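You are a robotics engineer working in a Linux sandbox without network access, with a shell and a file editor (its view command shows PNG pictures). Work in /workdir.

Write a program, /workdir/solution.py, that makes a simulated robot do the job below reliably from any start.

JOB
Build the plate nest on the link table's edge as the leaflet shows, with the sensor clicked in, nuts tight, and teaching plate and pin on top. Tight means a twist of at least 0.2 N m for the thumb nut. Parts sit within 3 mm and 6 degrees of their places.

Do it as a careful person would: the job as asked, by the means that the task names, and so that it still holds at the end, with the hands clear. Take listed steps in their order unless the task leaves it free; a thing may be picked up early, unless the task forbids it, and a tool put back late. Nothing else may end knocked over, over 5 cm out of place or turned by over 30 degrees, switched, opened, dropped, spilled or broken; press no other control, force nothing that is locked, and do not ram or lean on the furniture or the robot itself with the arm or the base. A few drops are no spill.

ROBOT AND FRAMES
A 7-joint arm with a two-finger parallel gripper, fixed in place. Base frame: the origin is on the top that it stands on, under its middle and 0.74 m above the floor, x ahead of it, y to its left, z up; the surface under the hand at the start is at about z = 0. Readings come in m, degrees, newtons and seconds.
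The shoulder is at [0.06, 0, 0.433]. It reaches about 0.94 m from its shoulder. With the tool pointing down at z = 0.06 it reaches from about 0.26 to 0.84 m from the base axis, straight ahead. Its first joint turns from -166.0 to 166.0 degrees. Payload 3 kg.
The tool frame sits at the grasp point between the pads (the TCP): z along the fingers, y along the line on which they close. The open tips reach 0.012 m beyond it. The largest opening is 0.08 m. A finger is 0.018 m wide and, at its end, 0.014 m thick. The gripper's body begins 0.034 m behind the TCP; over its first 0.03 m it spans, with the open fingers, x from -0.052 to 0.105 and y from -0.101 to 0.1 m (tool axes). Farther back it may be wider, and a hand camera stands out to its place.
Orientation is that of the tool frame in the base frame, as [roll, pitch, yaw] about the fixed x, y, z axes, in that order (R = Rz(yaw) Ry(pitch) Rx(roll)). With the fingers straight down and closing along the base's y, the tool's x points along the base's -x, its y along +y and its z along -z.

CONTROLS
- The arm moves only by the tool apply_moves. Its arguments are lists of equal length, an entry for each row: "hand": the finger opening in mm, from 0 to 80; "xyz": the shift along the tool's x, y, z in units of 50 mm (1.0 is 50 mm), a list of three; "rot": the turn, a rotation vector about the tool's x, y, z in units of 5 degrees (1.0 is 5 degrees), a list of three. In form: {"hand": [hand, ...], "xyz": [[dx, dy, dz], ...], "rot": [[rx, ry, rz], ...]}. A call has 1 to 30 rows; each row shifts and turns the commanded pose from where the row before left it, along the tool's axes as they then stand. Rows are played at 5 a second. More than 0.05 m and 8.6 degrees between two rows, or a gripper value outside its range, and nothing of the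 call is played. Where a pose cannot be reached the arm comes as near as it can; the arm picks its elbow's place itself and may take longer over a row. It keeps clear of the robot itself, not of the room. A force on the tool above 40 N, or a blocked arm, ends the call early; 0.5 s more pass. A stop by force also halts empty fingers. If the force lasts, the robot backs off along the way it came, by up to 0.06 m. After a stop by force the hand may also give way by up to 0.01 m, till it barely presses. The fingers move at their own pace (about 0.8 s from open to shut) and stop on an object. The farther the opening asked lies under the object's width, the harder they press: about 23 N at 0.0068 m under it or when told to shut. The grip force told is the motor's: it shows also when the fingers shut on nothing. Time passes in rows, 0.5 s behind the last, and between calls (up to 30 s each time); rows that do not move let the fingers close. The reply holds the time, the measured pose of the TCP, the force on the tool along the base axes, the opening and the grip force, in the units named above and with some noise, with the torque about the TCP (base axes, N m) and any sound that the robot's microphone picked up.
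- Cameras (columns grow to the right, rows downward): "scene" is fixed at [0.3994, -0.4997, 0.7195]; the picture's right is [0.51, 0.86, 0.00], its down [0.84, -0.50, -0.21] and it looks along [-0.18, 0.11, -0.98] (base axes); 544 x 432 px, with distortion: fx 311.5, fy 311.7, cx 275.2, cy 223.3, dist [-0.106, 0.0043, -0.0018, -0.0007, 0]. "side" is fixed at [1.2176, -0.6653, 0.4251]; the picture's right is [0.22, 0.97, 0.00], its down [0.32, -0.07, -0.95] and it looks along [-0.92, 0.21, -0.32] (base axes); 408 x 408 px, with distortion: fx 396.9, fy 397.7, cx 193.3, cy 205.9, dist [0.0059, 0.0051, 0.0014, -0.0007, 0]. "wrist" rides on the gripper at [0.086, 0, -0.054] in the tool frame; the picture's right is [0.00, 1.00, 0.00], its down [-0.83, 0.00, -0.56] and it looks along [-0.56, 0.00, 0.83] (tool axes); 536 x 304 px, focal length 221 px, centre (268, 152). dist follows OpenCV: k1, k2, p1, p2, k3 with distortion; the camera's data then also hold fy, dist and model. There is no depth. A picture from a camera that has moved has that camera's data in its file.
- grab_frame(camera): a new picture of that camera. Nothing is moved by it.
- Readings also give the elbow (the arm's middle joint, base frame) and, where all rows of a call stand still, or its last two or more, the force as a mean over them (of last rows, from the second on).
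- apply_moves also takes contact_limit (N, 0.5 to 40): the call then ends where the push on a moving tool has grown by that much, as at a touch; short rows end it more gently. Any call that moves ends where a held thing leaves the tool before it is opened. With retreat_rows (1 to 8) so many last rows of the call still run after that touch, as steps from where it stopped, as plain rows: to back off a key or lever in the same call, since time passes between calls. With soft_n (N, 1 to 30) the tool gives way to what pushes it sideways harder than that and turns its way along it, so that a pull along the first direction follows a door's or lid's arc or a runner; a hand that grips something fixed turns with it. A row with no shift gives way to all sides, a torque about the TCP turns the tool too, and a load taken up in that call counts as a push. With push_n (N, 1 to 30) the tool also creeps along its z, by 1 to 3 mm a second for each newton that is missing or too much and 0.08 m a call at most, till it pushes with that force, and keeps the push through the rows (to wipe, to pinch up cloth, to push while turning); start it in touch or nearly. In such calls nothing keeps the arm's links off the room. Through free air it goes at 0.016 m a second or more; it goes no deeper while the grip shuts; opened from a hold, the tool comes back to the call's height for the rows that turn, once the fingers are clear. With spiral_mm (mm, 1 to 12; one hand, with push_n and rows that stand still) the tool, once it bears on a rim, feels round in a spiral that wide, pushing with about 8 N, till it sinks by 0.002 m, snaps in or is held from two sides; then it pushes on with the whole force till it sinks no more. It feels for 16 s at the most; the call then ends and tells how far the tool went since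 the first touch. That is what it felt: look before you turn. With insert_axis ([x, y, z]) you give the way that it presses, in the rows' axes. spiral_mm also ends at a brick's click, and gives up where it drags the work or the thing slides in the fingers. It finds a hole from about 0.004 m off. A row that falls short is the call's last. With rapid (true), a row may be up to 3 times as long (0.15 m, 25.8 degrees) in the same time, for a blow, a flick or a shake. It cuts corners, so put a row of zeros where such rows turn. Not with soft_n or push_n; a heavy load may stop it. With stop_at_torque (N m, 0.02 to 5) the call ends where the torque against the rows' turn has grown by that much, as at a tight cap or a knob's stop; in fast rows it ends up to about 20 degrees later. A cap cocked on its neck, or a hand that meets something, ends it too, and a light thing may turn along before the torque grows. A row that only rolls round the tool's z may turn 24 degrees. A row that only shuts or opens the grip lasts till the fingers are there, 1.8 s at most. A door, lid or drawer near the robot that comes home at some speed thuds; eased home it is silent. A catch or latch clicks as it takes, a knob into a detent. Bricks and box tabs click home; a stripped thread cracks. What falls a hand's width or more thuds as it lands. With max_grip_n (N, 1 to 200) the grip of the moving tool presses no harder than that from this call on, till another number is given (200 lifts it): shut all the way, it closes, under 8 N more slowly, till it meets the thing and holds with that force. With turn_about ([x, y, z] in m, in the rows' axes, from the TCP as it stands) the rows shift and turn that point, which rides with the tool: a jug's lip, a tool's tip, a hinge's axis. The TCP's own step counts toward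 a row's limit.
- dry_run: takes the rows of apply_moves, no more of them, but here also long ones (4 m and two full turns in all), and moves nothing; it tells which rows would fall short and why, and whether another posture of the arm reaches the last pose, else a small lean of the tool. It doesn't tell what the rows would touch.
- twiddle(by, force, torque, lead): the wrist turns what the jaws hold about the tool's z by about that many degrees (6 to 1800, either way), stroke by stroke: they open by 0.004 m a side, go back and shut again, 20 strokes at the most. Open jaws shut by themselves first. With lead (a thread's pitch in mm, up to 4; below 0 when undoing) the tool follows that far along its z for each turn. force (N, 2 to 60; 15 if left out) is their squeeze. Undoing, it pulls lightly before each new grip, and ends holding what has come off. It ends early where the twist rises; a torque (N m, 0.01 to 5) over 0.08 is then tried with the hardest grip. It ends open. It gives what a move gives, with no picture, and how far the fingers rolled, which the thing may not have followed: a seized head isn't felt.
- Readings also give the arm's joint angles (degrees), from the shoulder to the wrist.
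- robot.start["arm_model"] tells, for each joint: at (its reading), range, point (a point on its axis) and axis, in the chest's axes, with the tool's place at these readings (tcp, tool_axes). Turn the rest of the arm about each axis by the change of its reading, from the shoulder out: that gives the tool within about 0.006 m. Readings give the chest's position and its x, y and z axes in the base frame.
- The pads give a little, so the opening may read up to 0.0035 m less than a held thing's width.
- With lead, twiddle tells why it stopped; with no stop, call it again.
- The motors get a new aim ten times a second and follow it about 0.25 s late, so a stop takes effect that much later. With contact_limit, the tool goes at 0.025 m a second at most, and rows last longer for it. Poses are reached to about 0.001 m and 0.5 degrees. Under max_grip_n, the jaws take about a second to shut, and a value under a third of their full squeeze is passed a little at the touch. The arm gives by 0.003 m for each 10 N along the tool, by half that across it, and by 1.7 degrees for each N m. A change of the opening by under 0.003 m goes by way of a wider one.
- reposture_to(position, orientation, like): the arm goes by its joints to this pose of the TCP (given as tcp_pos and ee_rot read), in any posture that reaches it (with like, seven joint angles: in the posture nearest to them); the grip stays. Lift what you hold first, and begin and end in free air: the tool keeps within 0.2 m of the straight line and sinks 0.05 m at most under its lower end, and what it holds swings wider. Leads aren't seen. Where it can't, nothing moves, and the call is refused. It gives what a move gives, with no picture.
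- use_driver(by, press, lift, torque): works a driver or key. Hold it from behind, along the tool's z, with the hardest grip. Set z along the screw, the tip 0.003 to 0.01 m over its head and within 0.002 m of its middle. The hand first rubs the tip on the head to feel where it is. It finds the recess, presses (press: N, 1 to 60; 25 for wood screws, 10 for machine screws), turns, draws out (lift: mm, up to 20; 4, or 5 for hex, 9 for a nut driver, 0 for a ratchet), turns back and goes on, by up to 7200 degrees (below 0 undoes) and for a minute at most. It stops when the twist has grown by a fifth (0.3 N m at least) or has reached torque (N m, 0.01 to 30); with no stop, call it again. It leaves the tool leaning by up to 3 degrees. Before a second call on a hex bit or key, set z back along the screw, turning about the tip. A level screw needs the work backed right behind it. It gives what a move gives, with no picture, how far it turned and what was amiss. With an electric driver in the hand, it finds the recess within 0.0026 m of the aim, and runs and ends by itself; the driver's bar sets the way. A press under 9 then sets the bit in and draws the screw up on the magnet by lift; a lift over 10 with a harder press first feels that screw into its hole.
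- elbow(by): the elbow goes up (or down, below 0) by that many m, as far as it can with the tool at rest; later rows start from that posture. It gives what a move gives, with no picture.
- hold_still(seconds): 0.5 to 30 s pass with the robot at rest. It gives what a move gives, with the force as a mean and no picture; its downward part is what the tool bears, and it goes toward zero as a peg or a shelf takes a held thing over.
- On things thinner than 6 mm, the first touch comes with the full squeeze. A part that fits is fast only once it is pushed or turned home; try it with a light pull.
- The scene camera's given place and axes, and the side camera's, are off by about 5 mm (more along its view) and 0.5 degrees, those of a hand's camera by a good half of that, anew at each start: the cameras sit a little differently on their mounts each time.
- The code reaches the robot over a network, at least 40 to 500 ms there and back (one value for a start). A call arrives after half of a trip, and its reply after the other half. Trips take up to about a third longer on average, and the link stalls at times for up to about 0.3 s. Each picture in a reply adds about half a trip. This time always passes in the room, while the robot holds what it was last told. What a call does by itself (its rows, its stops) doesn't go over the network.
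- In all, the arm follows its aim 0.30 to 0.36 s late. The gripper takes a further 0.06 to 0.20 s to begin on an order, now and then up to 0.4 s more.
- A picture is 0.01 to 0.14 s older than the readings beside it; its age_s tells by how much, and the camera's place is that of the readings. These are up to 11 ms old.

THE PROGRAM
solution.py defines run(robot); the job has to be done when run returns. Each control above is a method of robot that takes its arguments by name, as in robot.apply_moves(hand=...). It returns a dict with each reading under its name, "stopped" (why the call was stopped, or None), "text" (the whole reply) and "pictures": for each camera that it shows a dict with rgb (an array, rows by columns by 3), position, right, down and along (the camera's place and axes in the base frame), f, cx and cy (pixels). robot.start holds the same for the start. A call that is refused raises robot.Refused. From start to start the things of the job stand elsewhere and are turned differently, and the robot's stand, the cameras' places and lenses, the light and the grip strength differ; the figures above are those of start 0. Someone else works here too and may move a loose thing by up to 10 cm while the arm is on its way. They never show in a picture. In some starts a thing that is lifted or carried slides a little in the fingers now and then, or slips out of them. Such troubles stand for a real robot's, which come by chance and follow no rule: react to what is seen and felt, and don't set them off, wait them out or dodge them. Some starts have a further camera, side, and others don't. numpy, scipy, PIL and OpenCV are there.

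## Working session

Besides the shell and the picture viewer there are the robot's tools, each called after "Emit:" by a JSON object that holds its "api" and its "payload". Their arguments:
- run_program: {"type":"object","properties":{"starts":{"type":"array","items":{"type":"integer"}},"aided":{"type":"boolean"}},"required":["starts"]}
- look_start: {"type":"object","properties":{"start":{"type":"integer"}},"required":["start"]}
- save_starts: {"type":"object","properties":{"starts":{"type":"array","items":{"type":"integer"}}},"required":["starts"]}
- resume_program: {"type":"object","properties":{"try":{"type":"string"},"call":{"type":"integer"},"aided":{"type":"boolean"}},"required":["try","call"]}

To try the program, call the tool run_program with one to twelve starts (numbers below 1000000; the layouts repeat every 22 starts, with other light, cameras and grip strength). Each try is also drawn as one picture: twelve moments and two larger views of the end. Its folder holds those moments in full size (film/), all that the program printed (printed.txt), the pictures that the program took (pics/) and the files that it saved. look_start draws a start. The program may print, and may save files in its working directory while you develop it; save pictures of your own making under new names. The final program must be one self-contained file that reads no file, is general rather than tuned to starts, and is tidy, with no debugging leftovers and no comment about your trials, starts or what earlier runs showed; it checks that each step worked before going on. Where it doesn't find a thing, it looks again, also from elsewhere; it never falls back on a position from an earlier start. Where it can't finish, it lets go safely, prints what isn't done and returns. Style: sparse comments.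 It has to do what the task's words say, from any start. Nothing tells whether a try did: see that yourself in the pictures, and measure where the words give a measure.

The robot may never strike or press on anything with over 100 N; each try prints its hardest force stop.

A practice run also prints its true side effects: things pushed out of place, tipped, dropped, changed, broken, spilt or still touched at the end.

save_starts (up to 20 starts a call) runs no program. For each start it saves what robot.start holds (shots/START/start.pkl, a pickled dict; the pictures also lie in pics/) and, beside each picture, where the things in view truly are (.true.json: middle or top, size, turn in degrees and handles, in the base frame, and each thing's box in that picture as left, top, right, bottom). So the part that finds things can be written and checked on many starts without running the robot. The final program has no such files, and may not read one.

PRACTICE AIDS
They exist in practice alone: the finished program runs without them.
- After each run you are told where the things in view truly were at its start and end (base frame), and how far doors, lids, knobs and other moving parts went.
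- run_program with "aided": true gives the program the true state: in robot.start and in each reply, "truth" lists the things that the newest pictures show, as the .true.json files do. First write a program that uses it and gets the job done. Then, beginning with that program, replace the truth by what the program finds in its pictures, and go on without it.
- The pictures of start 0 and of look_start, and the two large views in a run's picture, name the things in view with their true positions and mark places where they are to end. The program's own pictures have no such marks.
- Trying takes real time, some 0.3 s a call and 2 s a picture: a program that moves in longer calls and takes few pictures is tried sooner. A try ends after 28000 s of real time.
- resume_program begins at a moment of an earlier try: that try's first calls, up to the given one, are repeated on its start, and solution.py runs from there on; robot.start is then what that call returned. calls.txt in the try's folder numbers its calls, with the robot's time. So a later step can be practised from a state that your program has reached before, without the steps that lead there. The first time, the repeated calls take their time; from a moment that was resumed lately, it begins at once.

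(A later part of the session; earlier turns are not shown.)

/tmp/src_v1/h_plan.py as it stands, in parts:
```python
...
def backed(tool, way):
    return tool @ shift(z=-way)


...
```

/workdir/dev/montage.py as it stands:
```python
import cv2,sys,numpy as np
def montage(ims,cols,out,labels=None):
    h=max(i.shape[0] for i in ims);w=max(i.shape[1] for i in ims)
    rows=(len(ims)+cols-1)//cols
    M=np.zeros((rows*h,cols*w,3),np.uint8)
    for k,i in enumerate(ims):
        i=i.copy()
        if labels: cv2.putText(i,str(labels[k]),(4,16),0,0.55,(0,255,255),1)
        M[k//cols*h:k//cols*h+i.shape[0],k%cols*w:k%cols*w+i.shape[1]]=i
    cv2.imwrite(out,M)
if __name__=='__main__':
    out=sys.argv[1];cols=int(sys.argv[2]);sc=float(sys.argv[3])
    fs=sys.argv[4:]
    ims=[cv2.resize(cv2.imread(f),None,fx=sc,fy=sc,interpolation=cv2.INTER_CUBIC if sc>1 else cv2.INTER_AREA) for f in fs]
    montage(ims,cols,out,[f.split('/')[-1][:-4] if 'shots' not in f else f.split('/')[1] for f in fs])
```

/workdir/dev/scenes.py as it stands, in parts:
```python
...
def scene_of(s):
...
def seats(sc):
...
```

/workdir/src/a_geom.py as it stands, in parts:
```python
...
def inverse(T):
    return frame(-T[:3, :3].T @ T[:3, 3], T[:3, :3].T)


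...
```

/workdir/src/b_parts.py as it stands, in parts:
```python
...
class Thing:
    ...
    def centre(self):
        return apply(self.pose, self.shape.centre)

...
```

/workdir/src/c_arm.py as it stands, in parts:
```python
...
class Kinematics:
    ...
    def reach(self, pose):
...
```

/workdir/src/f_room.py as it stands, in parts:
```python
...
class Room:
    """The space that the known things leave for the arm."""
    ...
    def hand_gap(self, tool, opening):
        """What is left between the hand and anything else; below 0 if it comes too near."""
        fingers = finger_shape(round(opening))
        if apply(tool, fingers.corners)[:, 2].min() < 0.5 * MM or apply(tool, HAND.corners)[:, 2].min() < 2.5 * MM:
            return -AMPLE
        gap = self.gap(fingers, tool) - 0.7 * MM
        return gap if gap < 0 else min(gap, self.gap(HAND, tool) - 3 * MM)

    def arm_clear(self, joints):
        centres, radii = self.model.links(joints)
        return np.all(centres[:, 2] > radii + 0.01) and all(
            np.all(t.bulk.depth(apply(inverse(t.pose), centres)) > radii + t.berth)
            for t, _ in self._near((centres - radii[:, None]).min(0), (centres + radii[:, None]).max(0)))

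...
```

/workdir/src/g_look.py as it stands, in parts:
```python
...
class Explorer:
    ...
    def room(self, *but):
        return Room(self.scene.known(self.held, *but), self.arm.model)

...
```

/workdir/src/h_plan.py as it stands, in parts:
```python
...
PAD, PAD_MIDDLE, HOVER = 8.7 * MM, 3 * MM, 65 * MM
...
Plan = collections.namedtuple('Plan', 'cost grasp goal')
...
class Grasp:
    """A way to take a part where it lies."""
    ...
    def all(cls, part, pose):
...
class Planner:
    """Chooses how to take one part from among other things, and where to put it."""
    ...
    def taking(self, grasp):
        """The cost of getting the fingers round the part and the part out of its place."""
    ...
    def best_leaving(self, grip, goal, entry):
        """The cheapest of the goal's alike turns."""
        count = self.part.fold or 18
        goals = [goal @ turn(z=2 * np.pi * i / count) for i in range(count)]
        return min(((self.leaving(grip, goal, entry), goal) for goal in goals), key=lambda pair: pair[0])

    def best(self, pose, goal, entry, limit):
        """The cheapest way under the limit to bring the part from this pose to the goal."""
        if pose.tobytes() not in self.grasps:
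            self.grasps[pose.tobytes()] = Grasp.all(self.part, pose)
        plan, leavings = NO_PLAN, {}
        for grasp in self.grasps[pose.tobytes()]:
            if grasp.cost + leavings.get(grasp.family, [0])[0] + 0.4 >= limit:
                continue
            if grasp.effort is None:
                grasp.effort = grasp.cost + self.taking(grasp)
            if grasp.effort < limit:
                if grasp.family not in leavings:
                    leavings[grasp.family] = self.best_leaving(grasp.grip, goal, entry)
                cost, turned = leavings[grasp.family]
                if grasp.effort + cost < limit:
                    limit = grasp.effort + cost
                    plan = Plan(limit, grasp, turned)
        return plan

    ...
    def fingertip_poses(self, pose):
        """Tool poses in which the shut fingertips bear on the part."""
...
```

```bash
        fit = search(part, [goal], moves, 1.5 * MM, views, others, leeway_of(0.7, 0.7, 3, 1.5, 1.5, 2))
        note('seat', part, fit, ((fit.pose - goal)[:3, 3] / MM).round(1), round(angle_between(fit.pose, goal) / DEG, 1))
        if fit.edge < 0.14:
            self.lose(part, 'is not in its place')
        part.seated = distance(fit.pose, goal) < 2.5 * MM and angle_between(fit.pose, goal) < 4.5 * DEG
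        if not part.seated:
            part.pose = fit.pose
            raise Trouble(f'the {part} is not right down in its place')
        part.pose = goal

    def tighten(self, nut):
        """Spins a nut down its stud in strokes, slowly for the last turn, then step by step up to the torque."""
        arm, link = self.arm, self.scene.link
        seat = link.pose @ shift(*self.seat(nut)[1][:2, 3], DECK_Z * MM)
        yaw, stroke = self.planner(nut).stroke(seat)
        if stroke < 40 * DEG:
            raise Hopeless('there is no room to turn the nuts')
        left = max(nut.pose[2, 3] - seat[2, 3], 0)

        def tool(angle):
            return tool_pose(seat[:3, 3] + (NUT_GRIP + max(left, 0)) * UP, yaw - angle)

        self.travel(raised(tool(0), 0.035), NUT_OPEN + 4)
        self.move([tool(0)] * 2, contact_limit=6)
        angle, stalls = 0.0, 0
        while left > -4 * MM and stalls < 30:
            if angle > stroke - 5 * DEG:
                self.move([arm.aim], NUT_OPEN)
                self.move([tool(angle)])
                arm.roll(-angle, 0, 23 * DEG)
                angle = 0.0
            if arm.opening:
                self.move([arm.aim], 0)
                if abs(arm.gap - HOLDS['nut'].width) > 4:
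                    self.move([arm.aim], NUT_OPEN)
                    self.lose(nut, 'is not on its stud')
            before = arm.aim
            if stalls:
                step = 4 * DEG
                arm.roll(step, 0, 2.5 * DEG)
            else:
                fast = left > 1 * MM
                step = min(stroke - angle, (left - 0.9 * MM) / PITCH if fast else 140 * DEG)
                if not arm.roll(step, PITCH * step, (23 if fast else 5) * DEG, stop_at_torque=0.12):
                    step, stalls = (rotvec(inverse(before) @ arm.aim)[2] + 0.3) % (2 * np.pi) - 0.3, -3
            angle, left, torque = angle + step, left - PITCH * step, arm.reading['wrist_torque'][2]
            note('turn', round(step / DEG), f'left {left / MM:.1f}', torque, ((arm.pose - tool(angle))[:3, 3] / MM).round(1), arm.reading['ft_force'], arm.reading.get('heard', ''))
            nut.pose = raised(seat, max(left, 0))
            if torque >= TIGHT or (stalls > 14 and torque > 0.24):
                break
            stalls = stalls + 1 if stalls < 0 or torque > 0.09 else 0
        self.move([arm.aim], NUT_OPEN + 4)
        self.move([raised(arm.aim, 0.05)], step=0.02)
        self.views = []
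        self.tight.add(nut)
        try:
            self.check_seat(nut, [self.look()])
            if torque < 0.24:
                raise Trouble(f'the {nut} does not get tight')
        except Trouble:
            self.tight.remove(nut)
            nut.seated = nut.pose is not None
            raise

    def slide(self, part, tool, way):
        """Draws a part along the table under a fingertip."""
        arm = self.arm
        self.travel(backed(tool, HOVER), 30)
        planned, tool = tool, self.look_again(part) @ tool
        if distance(planned, tool) > 4 * MM:
            raise Replan
        self.move([arm.aim], 0)
        self.move([raised(tool, 0.02), raised(tool, 6 * MM)], contact_limit=5)
        arm.play([raised(tool, -4 * MM)], step=1.5 * MM, contact_limit=3)
        start = arm.pose
        arm.press(8, way)
        note('slid', ((start - tool)[:3, 3] / MM).round(1), ((arm.pose - start)[:3, 3] / MM).round(1), (way / MM).round())
        part.pose, self.views = shift(*(arm.pose - start)[:2, 3]) @ part.pose, []
        self.move([raised(arm.aim, 0.01), backed(raised(arm.aim, 0.01), HOVER)])
        self.move([arm.aim], 50)
        self.look_again(part)

    def bring_out(self, part, limit=14.0):
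        """Moves a part to where it will be easy to take; False if there is no way to."""
        now, later, seat = self.planner(part), self.planner_in_turn(part), self.goal(part)
        plan = now.to_stopover(part.pose, later, seat, limit)
        slide = now.slide(part.pose, later, seat) if plan.cost > 8 else None
        note('OUT', part, round(plan.cost, 1), plan.grasp and plan.grasp.family, slide and slide[1])
        if slide:
            self.slide(part, *slide)
        elif plan.grasp:
            self.take(part, plan.grasp)
            self.set_down(part, plan.goal)
        return bool(slide or plan.grasp)

    def clear_way(self):
        """Parts that the nest would box in are moved out before it is built."""
        for part in self.scene.parts[2:]:
            if not part.seated and part.pose is not None and distance(part.pose, self.scene.link.pose) < 0.16:
                cost = self.planner_in_turn(part).to_seat(part.pose, self.goal(part), 6).cost
                if cost > 6 and self.planner(part).to_seat(part.pose, self.goal(part), 0).cost > 0:
                    self.bring_out(part)

    def advance(self, part):
        """One step towards having the part in its place."""
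        if part.seated:
            return self.tighten(part)
        if part.pose is None:
            self.find(part)
        seat = self.goal(part)
        plan = self.planner(part).to_seat(part.pose, seat)
        note('PLAN', part, round(plan.cost, 1), plan.grasp and plan.grasp.family)
        if plan.cost > 7 and self.bring_out(part, min(plan.cost - 2.5, 14)):
            return None
        if plan.grasp:
            self.take(part, plan.grasp)
            return self.insert(part, plan.goal)
        loose = [t for t in self.scene.known(part) if t in self.scene.parts and not t.seated]
        for other in sorted(loose, key=lambda t: distance(t.pose, part.pose))[:3]:
            if self.planner(part, other).to_seat(part.pose, seat).grasp and self.bring_out(other):
                return None
        return self.lose(part, 'cannot be reached')

    def back_off(self):
        """Gets the hand, and what it still holds, into free space."""
        arm, part = self.arm, self.held
        if part:
            part.pose = arm.pose @ part.grip
            if arm.gap < HOLDS[part.kind].width - 6:
                self.held, self.views, self.last_seen[part], part.pose = None, [], part.centre, None
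        for _ in range(4):
            if self.room().margin(arm.pose, arm.gap, self.held) > 13 * MM:
                break
            arm.play([raised(arm.aim, 0.025) if self.held else backed(arm.aim, 0.025)], step=0.0125)

    def put_away(self):
        """Sets the held part down in the open."""
        part = self.held
        planner = self.planner(part)
        for rest in part.rests:
            for stop in planner.stopovers(self.arm.pose[:3, 3], rest):
                cost, goal = planner.best_leaving(part.grip, stop, 0)
                if cost < 7:
                    return self.set_down(part, goal)
        raise Hopeless(f'there is no place to set the {part} down')

    def deliver(self, again):
        """After a trouble with a part still in hand: to its seat once more if its turn has come, else onto the table."""
        part = self.held
        self.check_grip(self.look())
        cost, goal = self.planner(part).best_leaving(part.grip, self.goal(part), HOLDS[part.kind].entry * MM)
        if again and part is self.undone()[0] and cost < 7:
            self.insert(part, goal)
        else:
            self.put_away()

    def undone(self):
        return [part for part in self.scene.parts if not part.seated or (part.kind == 'nut' and part not in self.tight)]

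    def build(self):
        self.explore()
        self.work(False)

    def work(self, cleared):
        tries = collections.Counter()
        while self.undone():
            part = self.undone()[0]
            tries[part] += 1
            if tries[part] > 14:
                raise Hopeless(f'the {part} could not be fitted')
            checkpoint(self)
            try:
                if self.held:
                    self.deliver(tries[part] % 3)
                elif not cleared:
                    self.clear_way()
                    cleared = True
                else:
                    self.advance(part)
            except Replan:
                continue
            except Trouble as trouble:
                print(f'Trying again: {trouble}.')
                note('TROUBLE', trouble)
                self.back_off()

    def withdraw(self):
        if self.held:
            self.back_off()
        if self.held:
            self.put_away()
        self.back_off()
        self.arm.play([raised(self.arm.aim, 0.06)], 80)


def run(robot):
    builder = Builder(robot)
    try:
        builder.build()
    except (Hopeless, Trouble) as reason:
        print(f'Stopping: {reason}.')
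    builder.withdraw()
    undone = builder.undone()
    print('Not done: ' + ', '.join(map(str, undone)) if undone else 'The plate nest is built.')
EOF
python3 - <<'EOF'
def sub(f,a,b,n=1):
    s=open(f).read();assert a in s,(f,a);open(f,'w').write(s.replace(a,b,n))
sub('/workdir/src/g_look.py','''class Explorer:''','''class Replan(Exception):
    """Things do not lie quite as the plan had them."""


class Hopeless(Exception):
    """The job cannot be finished."""


class Explorer:''')
sub('/workdir/src/i_build.py','''                cost = self.planner_in_turn(part).to_seat(part.pose, self.goal(part), 6).cost
                if cost > 6 and self.planner(part).to_seat(part.pose, self.goal(part), 0).cost > 0:
                    self.bring_out(part)''','''                if not self.planner_in_turn(part).to_seat(part.pose, self.goal(part), 6).grasp:
                    self.bring_out(part)''')
sub('/workdir/dev/rec.py','''def truth(thing):
    return \'\'
''','''def twist_of(a,b,part):
    return ((apply(a,part.shape.centre)-apply(b,part.shape.centre))/MM).round(1).tolist()+(rotvec(a@inverse(b))/DEG).round(1).tolist()
''')
sub('/workdir/dev/rec.py',"held=b.held and b.held.name,","held=b.held and b.held.name,tight=[t.name for t in b.tight],last={t.name:p for t,p in b.last_seen.items()},")
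sub('/workdir/dev/rec.py',";note('checkpoint')","")
sub('/workdir/dev/resume.py',"    return b","    b.tight={b.named[n] for n in st.get('tight',[])};b.last_seen={b.named[n]:p for n,p in st.get('last',{}).items()}\n    return b")
EOF
cat > dev/t4.py <<'EOF'
from scenes import *
import builtins
def note(*a): pass
class Dry(Builder):
    def __init__(s,sc,K):
        s.scene=sc;s.named={p.name:p for p in sc.parts};s.last_seen={};s.tight=set();s.held=None;s.out=[]
        s.arm=type('A',(),dict(model=K))()
    def take(s,part,g): s.g=g
    def insert(s,part,goal):
        c=s.g.effort+s.planner(part).leaving(s.g.grip,goal,HOLDS[part.kind].entry*MM)
        if c>4: s.out.append(f'{part.kind} {c:.1f}{s.g.family[1:]}')
        part.pose=s.goal(part);part.seated=True
    def set_down(s,part,goal): s.out.append(f'{part.kind} VIA {s.g.effort:.1f}{s.g.family[1:]}');part.pose=goal
    def slide(s,part,tool,way): s.out.append(f'{part.kind} SLIDE {(way[:2]/MM).round()} lean {lean(tool):.0f}');part.pose=shift(*way)@part.pose
    def tighten(s,nut):
        s.tight.add(nut);nut.pose=s.goal(nut);y,k=s.planner(nut).stroke(nut.pose)
        if k<269*DEG: s.out.append(f'stroke {k/DEG:.0f}')
    def lose(s,part,r): s.out.append(part.name.upper()+' NONE');part.pose=s.goal(part);part.seated=True
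for n in map(int,sys.argv[1:]):
    sc,K=scene_of(n);b=Dry(sc,K);t0=time.time();b.clear_way();b.out.append('|')
    for i in range(30):
        if b.undone(): b.advance(b.undone()[0])
    print(n,f'{time.time()-t0:.0f}s','; '.join(b.out),flush=True)
EOF
(timeout 550 python3 dev/t4.py 0 1 2 3 4 5 6 7 8 9 10 > /tmp/a.txt 2>&1 &  timeout 550 python3 dev/t4.py 11 12 13 14 15 16 17 18 19 20 21 > /tmp/b.txt 2>&1; wait); cat /tmp/a.txt /tmp/b.txt | cut -c1-250
```

```text
Traceback (most recent call last):
  File "/workdir/dev/t4.py", line 20, in <module>
    sc,K=scene_of(n);b=Dry(sc,K);t0=time.time();b.clear_way();b.out.append('|')
                                                ~~~~~~~~~~~^^
  File "/workdir/src/i_build.py", line 276, in clear_way
    self.bring_out(part)
    ~~~~~~~~~~~~~~^^^^^^
  File "/workdir/src/i_build.py", line 263, in bring_out
    note('OUT', part, round(plan.cost, 1), plan.grasp and plan.grasp.family, slide and slide[1])
    ^^^^
NameError: name 'note' is not defined. Did you mean: 'None'?
Traceback (most recent call last):
  File "/workdir/dev/t4.py", line 20, in <module>
    sc,K=scene_of(n);b=Dry(sc,K);t0=time.time();b.clear_way();b.out.append('|')
                                                ~~~~~~~~~~~^^
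  File "/workdir/src/i_build.py", line 276, in clear_way
    self.bring_out(part)
    ~~~~~~~~~~~~~~^^^^^^
  File "/workdir/src/i_build.py", line 263, in bring_out
    note('OUT', part, round(plan.cost, 1), plan.grasp and plan.grasp.family, slide and slide[1])
    ^^^^
NameError: name 'note' is not defined. Did you mean: 'None'?
```

```bash
cd /workdir; sed -i 's/^def note(\*a): pass/builtins.note=lambda *a:None/' dev/t4.py
(timeout 550 python3 dev/t4.py 0 1 2 3 4 5 6 7 8 9 10 > /tmp/a.txt 2>&1 &  timeout 550 python3 dev/t4.py 11 12 13 14 15 16 17 18 19 20 21 > /tmp/b.txt 2>&1; wait); cat /tmp/a.txt /tmp/b.txt | cut -c1-250
```

```text
0 18s nut VIA 3.8(20, -3); |; deck SLIDE [-38. -88.] lean 12
1 43s guide VIA 3.2(-10, 11); |; sensor 5.7(30, 0); nut inf(0, 0)
2 18s |; sensor inf(0, 0)
3 11s guide VIA 1.4(20, 0); |; sensor inf(0, 0); nut inf(0, 0); guide 5.3(-30, 11)
4 16s |; spacer SLIDE [ 38. -50.] lean 0; spacer 4.4(0, -30)
5 22s |; nut 4.3(30, 0)
6 35s |; sensor inf(0, 0); spacer 4.5(-20, 30)
7 14s pin VIA 2.3(0, -6); |; deck SLIDE [88. 38.] lean 0
8 17s |; nut inf(0, 0)
9 34s |; sensor inf(10, 0); spacer SLIDE [-75. -12.] lean 24; deck 4.8(10, -20)
10 27s nut VIA 2.8(0, 3); |
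11 33s guide VIA 0.9(10, 0); |; SECOND NUT NONE
12 15s guide VIA 2.4(10, -4); |; guide 4.2(30, 0)
13 49s |; sensor inf(0, 0); nut inf(0, 0)
lying {'name': 'corner guide', 'centre': [0.415, 0.238, 0.011], 'size': [0.022, 0.022, 0.043], 'yaw': -70.0, 'tilt': 90, 'foot_top_z': [0.0, 0.022], 'box': [153, 208, 167, 224]}
14 19s nut VIA 2.4(20, 0); |; deck SLIDE [-62.  75.] lean 12; THIRD BLACK GUIDE NONE
15 17s guide VIA 3.1(10, -8); |; nut inf(0, 0)
16 15s nut VIA 1.8(20, 0); |; pin inf(0, 0)
17 28s guide VIA 3.2(-10, 11); |; plate 6.6(30, 0)
18 28s |; deck SLIDE [  0. 100.] lean 0; nut 4.4(0, 0)
19 13s |
20 29s guide VIA 3.6(20, -11); |; DECK NONE
21 15s guide VIA 1.9(10, -4); |
```

```bash
cd /workdir; python3 - <<'EOF'
def sub(f,a,b,n=1):
    s=open(f).read();assert a in s,(f,a);open(f,'w').write(s.replace(a,b,n))
sub('/workdir/src/h_plan.py','''                    leavings[grasp.family] = self.best_leaving(grasp.grip, goal, entry)
                cost, turned = leavings[grasp.family]
''','''                    cost, turned = self.best_leaving(grasp.grip, goal, entry)
                    leavings[grasp.family] = cost, turned @ inverse(grasp.grip)
                cost, tool = leavings[grasp.family]
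''')
sub('/workdir/src/h_plan.py','plan = Plan(limit, grasp, turned)','plan = Plan(limit, grasp, tool @ grasp.grip)')
EOF
cat > dev/t7.py <<'EOF'
from scenes import *
import collections
for a in sys.argv[1:]:
    s,kind=a.split(':');sc,K=scene_of(int(s));S=seats(sc)
    p=[p for p in sc.parts if p.name.replace(' ','').startswith(kind)][0]
    for q in sc.parts:
        if q is p: break
        q.pose=S[q]
    P=Planner(sc,K,p);C=collections.Counter()
    def why(tool,op):
        g=P.room.hand_gap(tool,op)
        if g<0: return 'hand:'+','.join(t.name for t in P.room.things if Room([t],K).hand_gap(tool,op)<0)[:40]
        q=K.reach(tool)
        if q is None: return 'ik'
        if not P.room.arm_clear(q): return 'arm:'+','.join(t.name for t in P.room.things if not Room([t],K).arm_clear(q))
    for g in Grasp.all(p,p.pose):
        w=why(g.tool,P.width+5) or (why(backed(g.tool,HOVER),P.width+14) and 'hover '+why(backed(g.tool,HOVER),P.width+14)) or ('ok' if P.taking(g)<99 else 'other');C[w]+=1
    print(a,p.centre.round(3),C.most_common(8));C=collections.Counter()
    for t in P.fingertip_poses(p.pose):
        C[why(t,0) or (why(backed(t,HOVER),0) and 'hover '+why(backed(t,HOVER),0)) or 'ok']+=1
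    print('   press',C.most_common(8))
EOF
python3 dev/t7.py 11:secondnut 20:deck 14:thirdblack | cut -c1-420; python3 dev/topdown.py 11:secondnut 20:deck 14:thirdblack 17:plate >/dev/null
```

```text
11:secondnut [ 0.163 -0.202  0.008] [('hand:stand,leaflet', 596), ('hand:leaflet', 294), ('hand:stand', 142), ('hand:leaflet,link table', 34), ('hand:stand,leaflet,link table', 14)]
   press [('hand:stand,leaflet', 67), ('hand:leaflet', 30), ('hand:stand', 10), ('hand:leaflet,link table', 1)]
20:deck [0.173 0.24  0.005] [('hand:stand,link table', 55), ('hand:stand', 32), ('hand:stand,leaflet', 3)]
   press [('hand:stand', 635), ('hand:stand,leaflet', 62), ('hand:stand,link table', 60), ('hand:link table', 38), ('ok', 34), ('hand:leaflet', 24), ('ik', 5), ('hand:leaflet,link table', 3)]
lying {'name': 'corner guide', 'centre': [0.415, 0.238, 0.011], 'size': [0.022, 0.022, 0.043], 'yaw': -70.0, 'tilt': 90, 'foot_top_z': [0.0, 0.022], 'box': [153, 208, 167, 224]}
14:thirdblack [0.415 0.238 0.011] [('hand:link table,spacer,deck,first black guide', 51), ('hand:link table,spacer,deck,second black guid', 15), ('hand:link table,deck,first black guide', 12), ('hand:link table,deck,first black guide,pin', 9), ('hand:link table,deck,pin', 6), ('hand:link table,pin', 3), ('hand:link table,deck,second black guide', 1), ('hand:leaflet,link table,pin', 1)]
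   press [('hand:link table', 29), ('hand:link table,deck,first black guide', 19), ('hand:link table,spacer,deck,second nut,first ', 11), ('hand:link table,spacer,deck,first black guide', 9), ('hand:link table,deck', 9), ('hand:link table,deck,first black guide,second', 9), ('hand:link table,first black guide', 6), ('hand:link table,deck,second nut,first black g', 3)]
```

View /workdir/view/top.png

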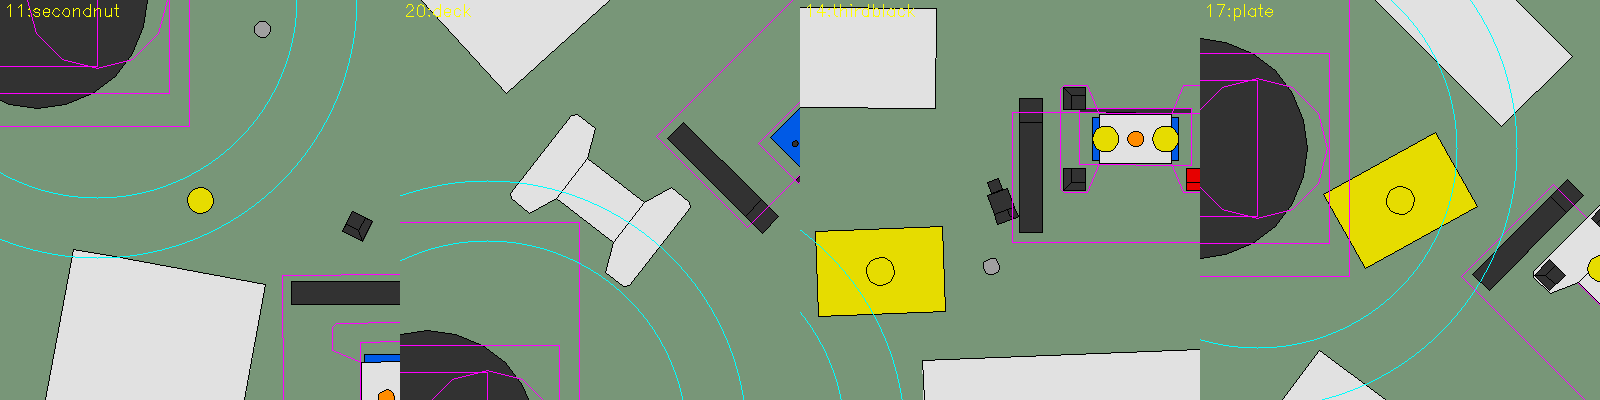

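```bash
cd /workdir && ls -la src dev && wc -l src/*.py && cat src/a_geom.py src/b_parts.py
```

```text
dev:
total 112
drwxr-xr-x 2 agent agent 4096 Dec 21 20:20 .
drwxr-xr-x 9 agent agent 4096 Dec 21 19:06 ..
-rw-r--r-- 1 agent agent 3969 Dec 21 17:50 base.py
-rw-r--r-- 1 agent agent  200 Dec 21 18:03 cam0.npy
-rw-r--r-- 1 agent agent 1270 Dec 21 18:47 data.py
-rw-r--r-- 1 agent agent  734 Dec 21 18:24 draw.py
-rw-r--r-- 1 agent agent 1240 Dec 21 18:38 fake.py
-rw-r--r-- 1 agent agent  409 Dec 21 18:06 load.py
-rw-r--r-- 1 agent agent 7548 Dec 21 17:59 measure.py
-rw-r--r-- 1 agent agent  766 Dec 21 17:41 montage.py
-rw-r--r-- 1 agent agent 1062 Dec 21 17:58 ortho.py
-rw-r--r-- 1 agent agent 1609 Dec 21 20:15 rec.py
-rw-r--r-- 1 agent agent  623 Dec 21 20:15 resume.py
-rw-r--r-- 1 agent agent 1520 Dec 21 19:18 scenes.py
-rw-r--r-- 1 agent agent 1076 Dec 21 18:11 survey.py
-rw-r--r-- 1 agent agent  754 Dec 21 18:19 t1.py
-rw-r--r-- 1 agent agent 1718 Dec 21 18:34 t2.py
-rw-r--r-- 1 agent agent 1353 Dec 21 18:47 t3.py
-rw-r--r-- 1 agent agent 1297 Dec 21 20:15 t4.py
-rw-r--r-- 1 agent agent  696 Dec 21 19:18 t5.py
-rw-r--r-- 1 agent agent 1025 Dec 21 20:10 t6.py
-rw-r--r-- 1 agent agent 1110 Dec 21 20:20 t7.py
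-rw-r--r-- 1 agent agent 1445 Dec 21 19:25 topdown.py
-rw-r--r-- 1 agent agent  278 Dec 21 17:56 truth.py
-rw-r--r-- 1 agent agent  705 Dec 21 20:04 x_nut.py
-rw-r--r-- 1 agent agent 1229 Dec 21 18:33 x_settle.py
-rw-r--r-- 1 agent agent  199 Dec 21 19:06 x_survey.py

src:
total 112
drwxr-xr-x 2 agent agent  4096 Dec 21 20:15 .
drwxr-xr-x 9 agent agent  4096 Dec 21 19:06 ..
-rw-r--r-- 1 agent agent  8102 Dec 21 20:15 a_geom.py
-rw-r--r-- 1 agent agent  5791 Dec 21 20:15 b_parts.py
-rw-r--r-- 1 agent agent  6806 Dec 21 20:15 c_arm.py
-rw-r--r-- 1 agent agent 14304 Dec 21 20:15 d_view.py
-rw-r--r-- 1 agent agent 11722 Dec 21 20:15 e_find.py
-rw-r--r-- 1 agent agent  5073 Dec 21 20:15 f_room.py
-rw-r--r-- 1 agent agent  9086 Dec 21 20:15 g_look.py
-rw-r--r-- 1 agent agent 12180 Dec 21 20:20 h_plan.py
-rw-r--r-- 1 agent agent 18279 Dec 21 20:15 i_build.py
  218 src/a_geom.py
  128 src/b_parts.py
  139 src/c_arm.py
  264 src/d_view.py
  203 src/e_find.py
   92 src/f_room.py
  189 src/g_look.py
  217 src/h_plan.py
  378 src/i_build.py
 1828 total
"""Builds the hand-off plate nest: finds the parts by fitting their shapes to pictures, then fits them in order."""
import collections
import copy
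import functools
import itertools
import re

import cv2
import numpy as np
from scipy.spatial.transform import Rotation

MM = 0.001
DEG = np.pi / 180
UP = np.array([0.0, 0.0, 1.0])


# ---------------------------------------------------------------- frames

def unit(v):
    v = np.asarray(v, float)
    return v / np.maximum(np.linalg.norm(v, axis=-1, keepdims=True), 1e-12)


def frame(position=(0, 0, 0), rotation=None):
    T = np.eye(4)
    T[:3, 3] = position
    if rotation is not None:
        T[:3, :3] = rotation
    return T


def shift(x=0.0, y=0.0, z=0.0):
    return frame((x, y, z))


def turn(x=0.0, y=0.0, z=0.0):
    return frame(rotation=cv2.Rodrigues(np.array([x, y, z], float))[0])


def twist(v):
    return shift(*v[:3]) @ turn(*v[3:])


def inverse(T):
    return frame(-T[:3, :3].T @ T[:3, 3], T[:3, :3].T)


def apply(T, points):
    return np.asarray(points, float) @ T[:3, :3].T + T[:3, 3]


def rotvec(R):
    return Rotation.from_matrix(R[:3, :3]).as_rotvec()


def angle_between(A, B):
    return float(np.arccos(np.clip((np.sum(A[:3, :3] * B[:3, :3]) - 1) / 2, -1, 1)))


def distance(A, B):
    return float(np.linalg.norm(A[:3, 3] - B[:3, 3]))


def blend(A, B, t):
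    step = turn(*(t * rotvec(A[:3, :3].T @ B[:3, :3])))
    return frame((1 - t) * A[:3, 3] + t * B[:3, 3], (A @ step)[:3, :3])


def raised(pose, height):
    return shift(z=height) @ pose


def backed(tool, way):
    return tool @ shift(z=-way)


def upright(pose):
    return pose[2, 2] > 0.9


def ramp(x, zero, one):
    return np.clip((x - zero) / (one - zero), 0, 1)


def thinned(items, most):
    return items[::len(items) // most + 1]


def grid(*axes):
    return np.stack(np.meshgrid(*axes, indexing='ij'), -1).reshape(-1, len(axes))


# ---------------------------------------------------------------- shapes (sizes in mm)

def loft(lower, upper):
    return np.array([lower, upper], float) * MM


def prism(outline, z0, z1):
    return loft([(x, y, z0) for x, y in outline], [(x, y, z1) for x, y in outline])


def box(x0, x1, y0, y1, z0, z1):
    return prism([(x0, y0), (x1, y0), (x1, y1), (x0, y1)], z0, z1)


def ring(radius, z, x=0.0, y=0.0, sides=24):
    a = np.arange(sides) * 2 * np.pi / sides
    return [(x + radius * np.cos(t), y + radius * np.sin(t), z) for t in a]


def square(half, z, x=0.0, y=0.0):
    return [(x + i * half, y + j * half, z) for i, j in ((-1, -1), (1, -1), (1, 1), (-1, 1))]


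def cone(r0, z0, r1, z1, x=0.0, y=0.0, sides=24):
    return loft(ring(r0, z0, x, y, sides), ring(r1, z1, x, y, sides))


def rod(radius, z0, z1, x=0.0, y=0.0, sides=24):
    return cone(radius, z0, radius, z1, x, y, sides)


def along(a, b, spacing):
    count = max(1, int(np.linalg.norm(b - a) / spacing + 0.37))
    return a + (b - a) * ((np.arange(count) + 0.5) / count)[:, None]


def face_planes(solid):
    """Outward planes of a loft: its sides, then its two ends."""
    lower, upper = solid
    normals = np.cross(np.roll(upper, -1, 0) - lower, upper - np.roll(lower, -1, 0))
    ends = [np.cross(r - r[0], np.roll(r, -1, 0) - r[0]).sum(0) for r in solid]
    normals = unit(np.vstack([normals, ends]) * 1e6)
    anchors = np.vstack([lower, lower[0], upper[0]])
    normals *= np.sign(np.sum(normals * (anchors - solid.mean((0, 1))), 1))[:, None]
    return np.c_[normals, -np.sum(normals * anchors, 1)]


class Shape:
    """A union of convex lofts, with marks (rims of holes, prints) on faces that look up."""

    def __init__(self, solids, marks=(), spacing=0.0):
        self.solids = solids
        planes = [face_planes(s) for s in solids]
        self.planes, self.firsts = np.vstack(planes), np.cumsum([0] + [len(p) for p in planes[:-1]])
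        self.corners = np.vstack([s.reshape(-1, 3) for s in solids])
        self.low, self.high = self.corners.min(0), self.corners.max(0)
        self.centre = (self.low + self.high) / 2
        self.radius = np.linalg.norm(self.corners - self.centre, axis=1).max()
        if spacing:
            self._sample_edges(marks, spacing * MM)

    def _sample_edges(self, marks, spacing):
        edges = []
        for solid, first in zip(self.solids, self.firsts):
            n, normal = len(solid[0]), self.planes[first:, :3]
            for i in range(n):
                edges.append((solid[0, i], solid[1, i], normal[i], normal[i - 1], False))
                edges += [(solid[k, i], solid[k, (i + 1) % n], normal[i], normal[n + k], False) for k in (0, 1)]
        for mark in marks:
            mark = np.array(mark) * MM
            edges += [(a, b, UP, UP, True) for a, b in zip(mark, np.roll(mark, -1, 0))]
        rows = []
        for a, b, n1, n2, mark in edges:
            points = along(a, b, spacing)
            tail = np.r_[unit(b - a), n1, n2, np.linalg.norm(b - a) / len(points), mark]
            rows.append(np.c_[points, np.tile(tail, (len(points), 1))])
        rows = np.vstack(rows)
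        point, tangent, n1, n2, mark = rows[:, :3], rows[:, 3:6], rows[:, 6:9], rows[:, 9:12], rows[:, 13] > 0
        # How much of a small circle round an edge is solid tells a true edge from a seam between lofts.
        a = (np.arange(36) + 0.5) * 10 * DEG
        circle = np.cos(a)[:, None, None] * n1 + np.sin(a)[:, None, None] * np.cross(tangent, n1)
        filled = (self.depth((point + 0.2 * MM * circle).reshape(-1, 3)) < 0).reshape(36, -1).mean(0)
        smooth = (np.sum(n1 * n2, 1) > 0.84) & ~mark
        keep = mark | (smooth & (filled < 0.51)) | (filled < 0.43) | ((filled > 0.6) & (filled < 0.9))
        self.point, self.tangent, self.n1, self.n2 = point[keep], tangent[keep], n1[keep], n2[keep]
        self.length, self.smooth = rows[keep, 12], smooth[keep]

    def _per_solid(self, reduce, rows):
        return np.array([reduce(part, axis=0) for part in np.split(rows, self.firsts[1:])])

    def depth(self, points):
        """Signed distance from the surface; outside it never reads too large."""
        return self._per_solid(np.maximum.reduce, self.planes[:, :3] @ points.T + self.planes[:, 3:]).min(0)

    def hides(self, eye, points, slack=0.1 * MM):
        """Which points the shape hides from the eye."""
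        rate = self.planes[:, :3] @ (points - eye).T + 1e-13
        t = -(self.planes[:, :3] @ eye + self.planes[:, 3] + slack)[:, None] / rate
        enter = self._per_solid(np.maximum.reduce, t * (rate < 0))
        leave = self._per_solid(np.minimum.reduce, np.where(rate > 0, t, 1))
        return (enter < leave).any(0)

    def seen_edges(self, eye, most):
        """Indices of the edge samples that show from the eye, and how many each one stands for."""
        ray = eye - self.point
        f1, f2 = np.einsum('ij,ij->i', ray, self.n1), np.einsum('ij,ij->i', ray, self.n2)
        facing = np.flatnonzero(np.where(self.smooth, f1 * f2 < 0, (f1 > 0) | (f2 > 0)))
        index = thinned(facing, most)
        return index[~self.hides(eye, self.point[index])], len(facing) / max(len(index), 1)

    def skin(self, spacing):
        """Points all over the surface."""
        points = [self.corners]
        for lower, upper in self.solids:
            for a, b, c, d in zip(lower, np.roll(lower, -1, 0), upper, np.roll(upper, -1, 0)):
                points += [along(a, b, spacing), along(c, d, spacing), along(a, c, spacing)]
                points += [along(a + t * (c - a), b + t * (d - b), spacing)
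                           for t in np.linspace(0, 1, int(np.linalg.norm(c - a) / spacing) + 2)[1:-1]]
            for end in (lower, upper):
                rim = np.vstack([along(a, b, spacing) for a, b in zip(end, np.roll(end, -1, 0))])
                points += [along(end.mean(0), p, spacing) for p in rim]
        points = np.vstack(points)
        points = points[self.depth(points) > -0.1 * MM]
        count = len(self.corners)
        first = np.unique(np.round(points[count:] / (0.7 * spacing)), axis=0, return_index=True)[1]
        return np.vstack([points[:count], points[count:][first]])


# ---------------------------------------------------------------- the kit and its surroundings

SIDES = (-1, 1)
CORNERS = ((-1, 1), (1, 1), (1, -1), (-1, -1))
STUD_X, GUIDE_X, GUIDE_Y = 30.0, 61.4, 40.25
LINK_Z, BRACKET_Z, DECK_Z, THREAD_Z, STUD_Z = 44.9, 51.8, 79.8, 85.9, 92.0


def stud_holes(z):
    return [ring(8.6, z)] + [ring(3.45, z, i * STUD_X, 0, 16) for i in SIDES]


def link_shape():
    solids = [box(-123, 123, -26, 103.6, 32.5, LINK_Z), box(-56, 56, -30.6, 26, LINK_Z, BRACKET_Z),
              box(-56, 56, -30.6, -26, 24.4, LINK_Z)]
    for i in SIDES:
        solids += [rod(2.9, BRACKET_Z, STUD_Z, i * STUD_X, 0, 16), box(i * 93.5, i * 116.5, -40, -16, 0, 3),
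                   box(i * 93.5, i * 116.5, -16, 94, 0, 32.5)]
    marks = [ring(8.4, BRACKET_Z), ring(7, LINK_Z, -70, 72.1)]
    marks += [ring(4.15, LINK_Z, i * 105.2, y, 12) for i in SIDES for y in (0.1, 80.5)]
    return Shape(solids, marks, 3.0)


def deck_shape():
    wing = [(35.9, -24.9), (48, -53.4), (71, -53.4), (75, -49.4), (75, 49.4), (71, 53.4), (48, 53.4), (35.9, 24.9)]
    solids = [box(-35.9, 35.9, -24.9, 24.9, 0, 10)] + [prism([(i * x, y) for x, y in wing], 0, 10) for i in SIDES]
    return Shape(solids, stud_holes(10) + [square(6.3, 10, i * GUIDE_X, j * GUIDE_Y) for i, j in CORNERS], 3.0)


def guide_shape():
    wall = [(10.9, 32.4), (10.9, 42.6), (6.8, 42.6), (3.1, 38.1), (3.1, 32.4)]
    mitre = [(u, u, z) for u, z in wall]
    return Shape([box(-5.9, 5.9, -5.9, 5.9, 0, 12), box(-10.9, 10.9, -10.9, 10.9, 12, 32.4),
                  loft([(u, -10.9, z) for u, z in wall], mitre), loft([(-10.9, u, z) for u, z in wall], mitre)],
                 spacing=2.0)


def leaflet_shape():
    side = [(-96, 0), (57, 265), (60, 263), (-92, 0)]
    return Shape([loft([(-210, y, z) for y, z in side], [(210, y, z) for y, z in side])], spacing=12.0)


LINK = link_shape()
LEAFLET = leaflet_shape()
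HOLDER = Shape([box(-100, 100, -50, 50, 0, 18.6)], [square(6.6, 18.6, x, -27.5) for x in (-75, -25, 25, 75)], 4.0)
LEAFLET_BULK = Shape([loft(*[[(x, -98, 0), (x, 56, 267), (x, 62, 264), (x, 98, 0)] for x in (-212, 212)])])
STAND = Shape([box(-202, 152, -128, 218, 72, 101), rod(110, 0, 72), rod(40, 101, 900, -150, 170, 12),
               box(-95, 132, -95, 95, 101, 118), box(-90, 60, -68, 68, 118, 200), rod(70, 118, 330, 60, 0, 12)])
SHAPES = {
    'sensor': Shape([rod(7.9, 0, 33.6), cone(7.9, 33.6, 7.0, 36)], [ring(5.9, 36)], 2.0),
    'spacer': Shape([box(-43, 43, -21.8, 21.8, 0, 18)], stud_holes(18), 2.5),
    'deck': deck_shape(),
    'nut': Shape([rod(12.9, 3.5, 16.6), rod(9, 0, 3.5)], [ring(3.1, 16.6, sides=16)], 2.0),
    'guide': guide_shape(),
    'plate': Shape([box(-63.9, 63.9, -42.6, 42.6, 0, 7.2), rod(14, 7.2, 29.7)], [ring(5.1, 29.7)], 3.0),
    'pin': Shape([rod(4.85, 0, 18), rod(8, 18, 37), cone(8, 37, 0.8, 50)], spacing=2.0),
}


def finger_solids(side, gap):
    def section(y0, y1, x, z):
        return [(-x, side * (gap / 2 + y0), z), (x, side * (gap / 2 + y0), z),
                (x, side * (gap / 2 + y1), z), (-x, side * (gap / 2 + y1), z)]
    return [loft(section(0, 14, 9, 11.7), section(0, 14, 9, -6)),
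            loft(section(7, 14.5, 9, -6), section(15, 26, 10.5, -23)),
            loft(section(9, 26, 10.5, -23), section(9, 26, 10.5, -36))]


@functools.cache
def finger_shape(gap):
    return Shape(finger_solids(-1, gap) + finger_solids(1, gap))


def hand_shape():
    def section(x, y, z):
        return [(-x, -y, z), (x, -y, z), (x, y, z), (-x, y, z)]
    camera = [(71, -66), (93, -51), (108, -72), (86, -87)]
    return Shape([loft(section(18, 98, -34), section(23, 103, -46)), loft(section(23, 103, -46), section(32, 104, -120)),
                  box(-53, -20, -18, 18, -80, -43), loft(*[[(x, y, z) for x, z in camera] for y in (-14, 14)]),
                  box(28, 80, -6, 6, -100, -70), box(-45, 45, -94, 94, -152, -112), rod(48, -300, -112, sides=12)])


HAND = hand_shape()


def rests(shape, *turns):
    """Poses in which a shape lies on z = 0 with its middle over the origin."""
    poses = [turn(*np.radians(t)) @ shift(*-shape.centre) for t in turns]
    return [shift(z=-apply(T, shape.corners)[:, 2].min()) @ T for T in poses]


class Thing:
    """Something in the scene. Its fold is the number of alike turns about its z; 0 if it is round."""

    def __init__(self, name, shape, colour, fold=1, tumbles=(), bulk=None, berth=0.0):
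        self.name, self.shape, self.colour, self.fold = name, shape, colour, fold
        self.kind = name.split()[-1]
        self.rests = [np.eye(4)] + rests(shape, *tumbles)
        self.bulk, self.berth = bulk or shape, berth
        self.skin = self.bulk.skin(np.clip(shape.radius / 22, 4 * MM, 15 * MM))
        self.spots = thinned(shape.centre + 0.9 * (shape.skin(shape.radius / 6)[len(shape.corners):] - shape.centre), 60)
        self.pose = self.grip = None
        self.seated = False

    def __repr__(self):
        return self.name

    @property
    def centre(self):
        return apply(self.pose, self.shape.centre)

    def at(self, pose):
        twin = copy.copy(self)
        twin.pose = pose
        return twin


def kit():
    side, over = (0, 90, 0), (180, 0, 0)
    sides = (side, (0, -90, 0), (90, 0, 0), (-90, 0, 0))
    table = [('sensor', 'orange', 0, (side,)), ('spacer', 'blue', 2, ()), ('deck', 'white', 2, ()),
             ('first nut', 'yellow', 0, (side, over)), ('second nut', 'yellow', 0, (side, over)),
             ('red guide', 'red', 1, sides), ('first black guide', 'black', 1, sides),
             ('second black guide', 'black', 1, sides), ('third black guide', 'black', 1, sides),
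             ('plate', 'yellow', 2, ()), ('pin', 'steel', 0, (side,))]
    return [Thing(name, SHAPES[name.split()[-1]], *rest) for name, *rest in table]
```

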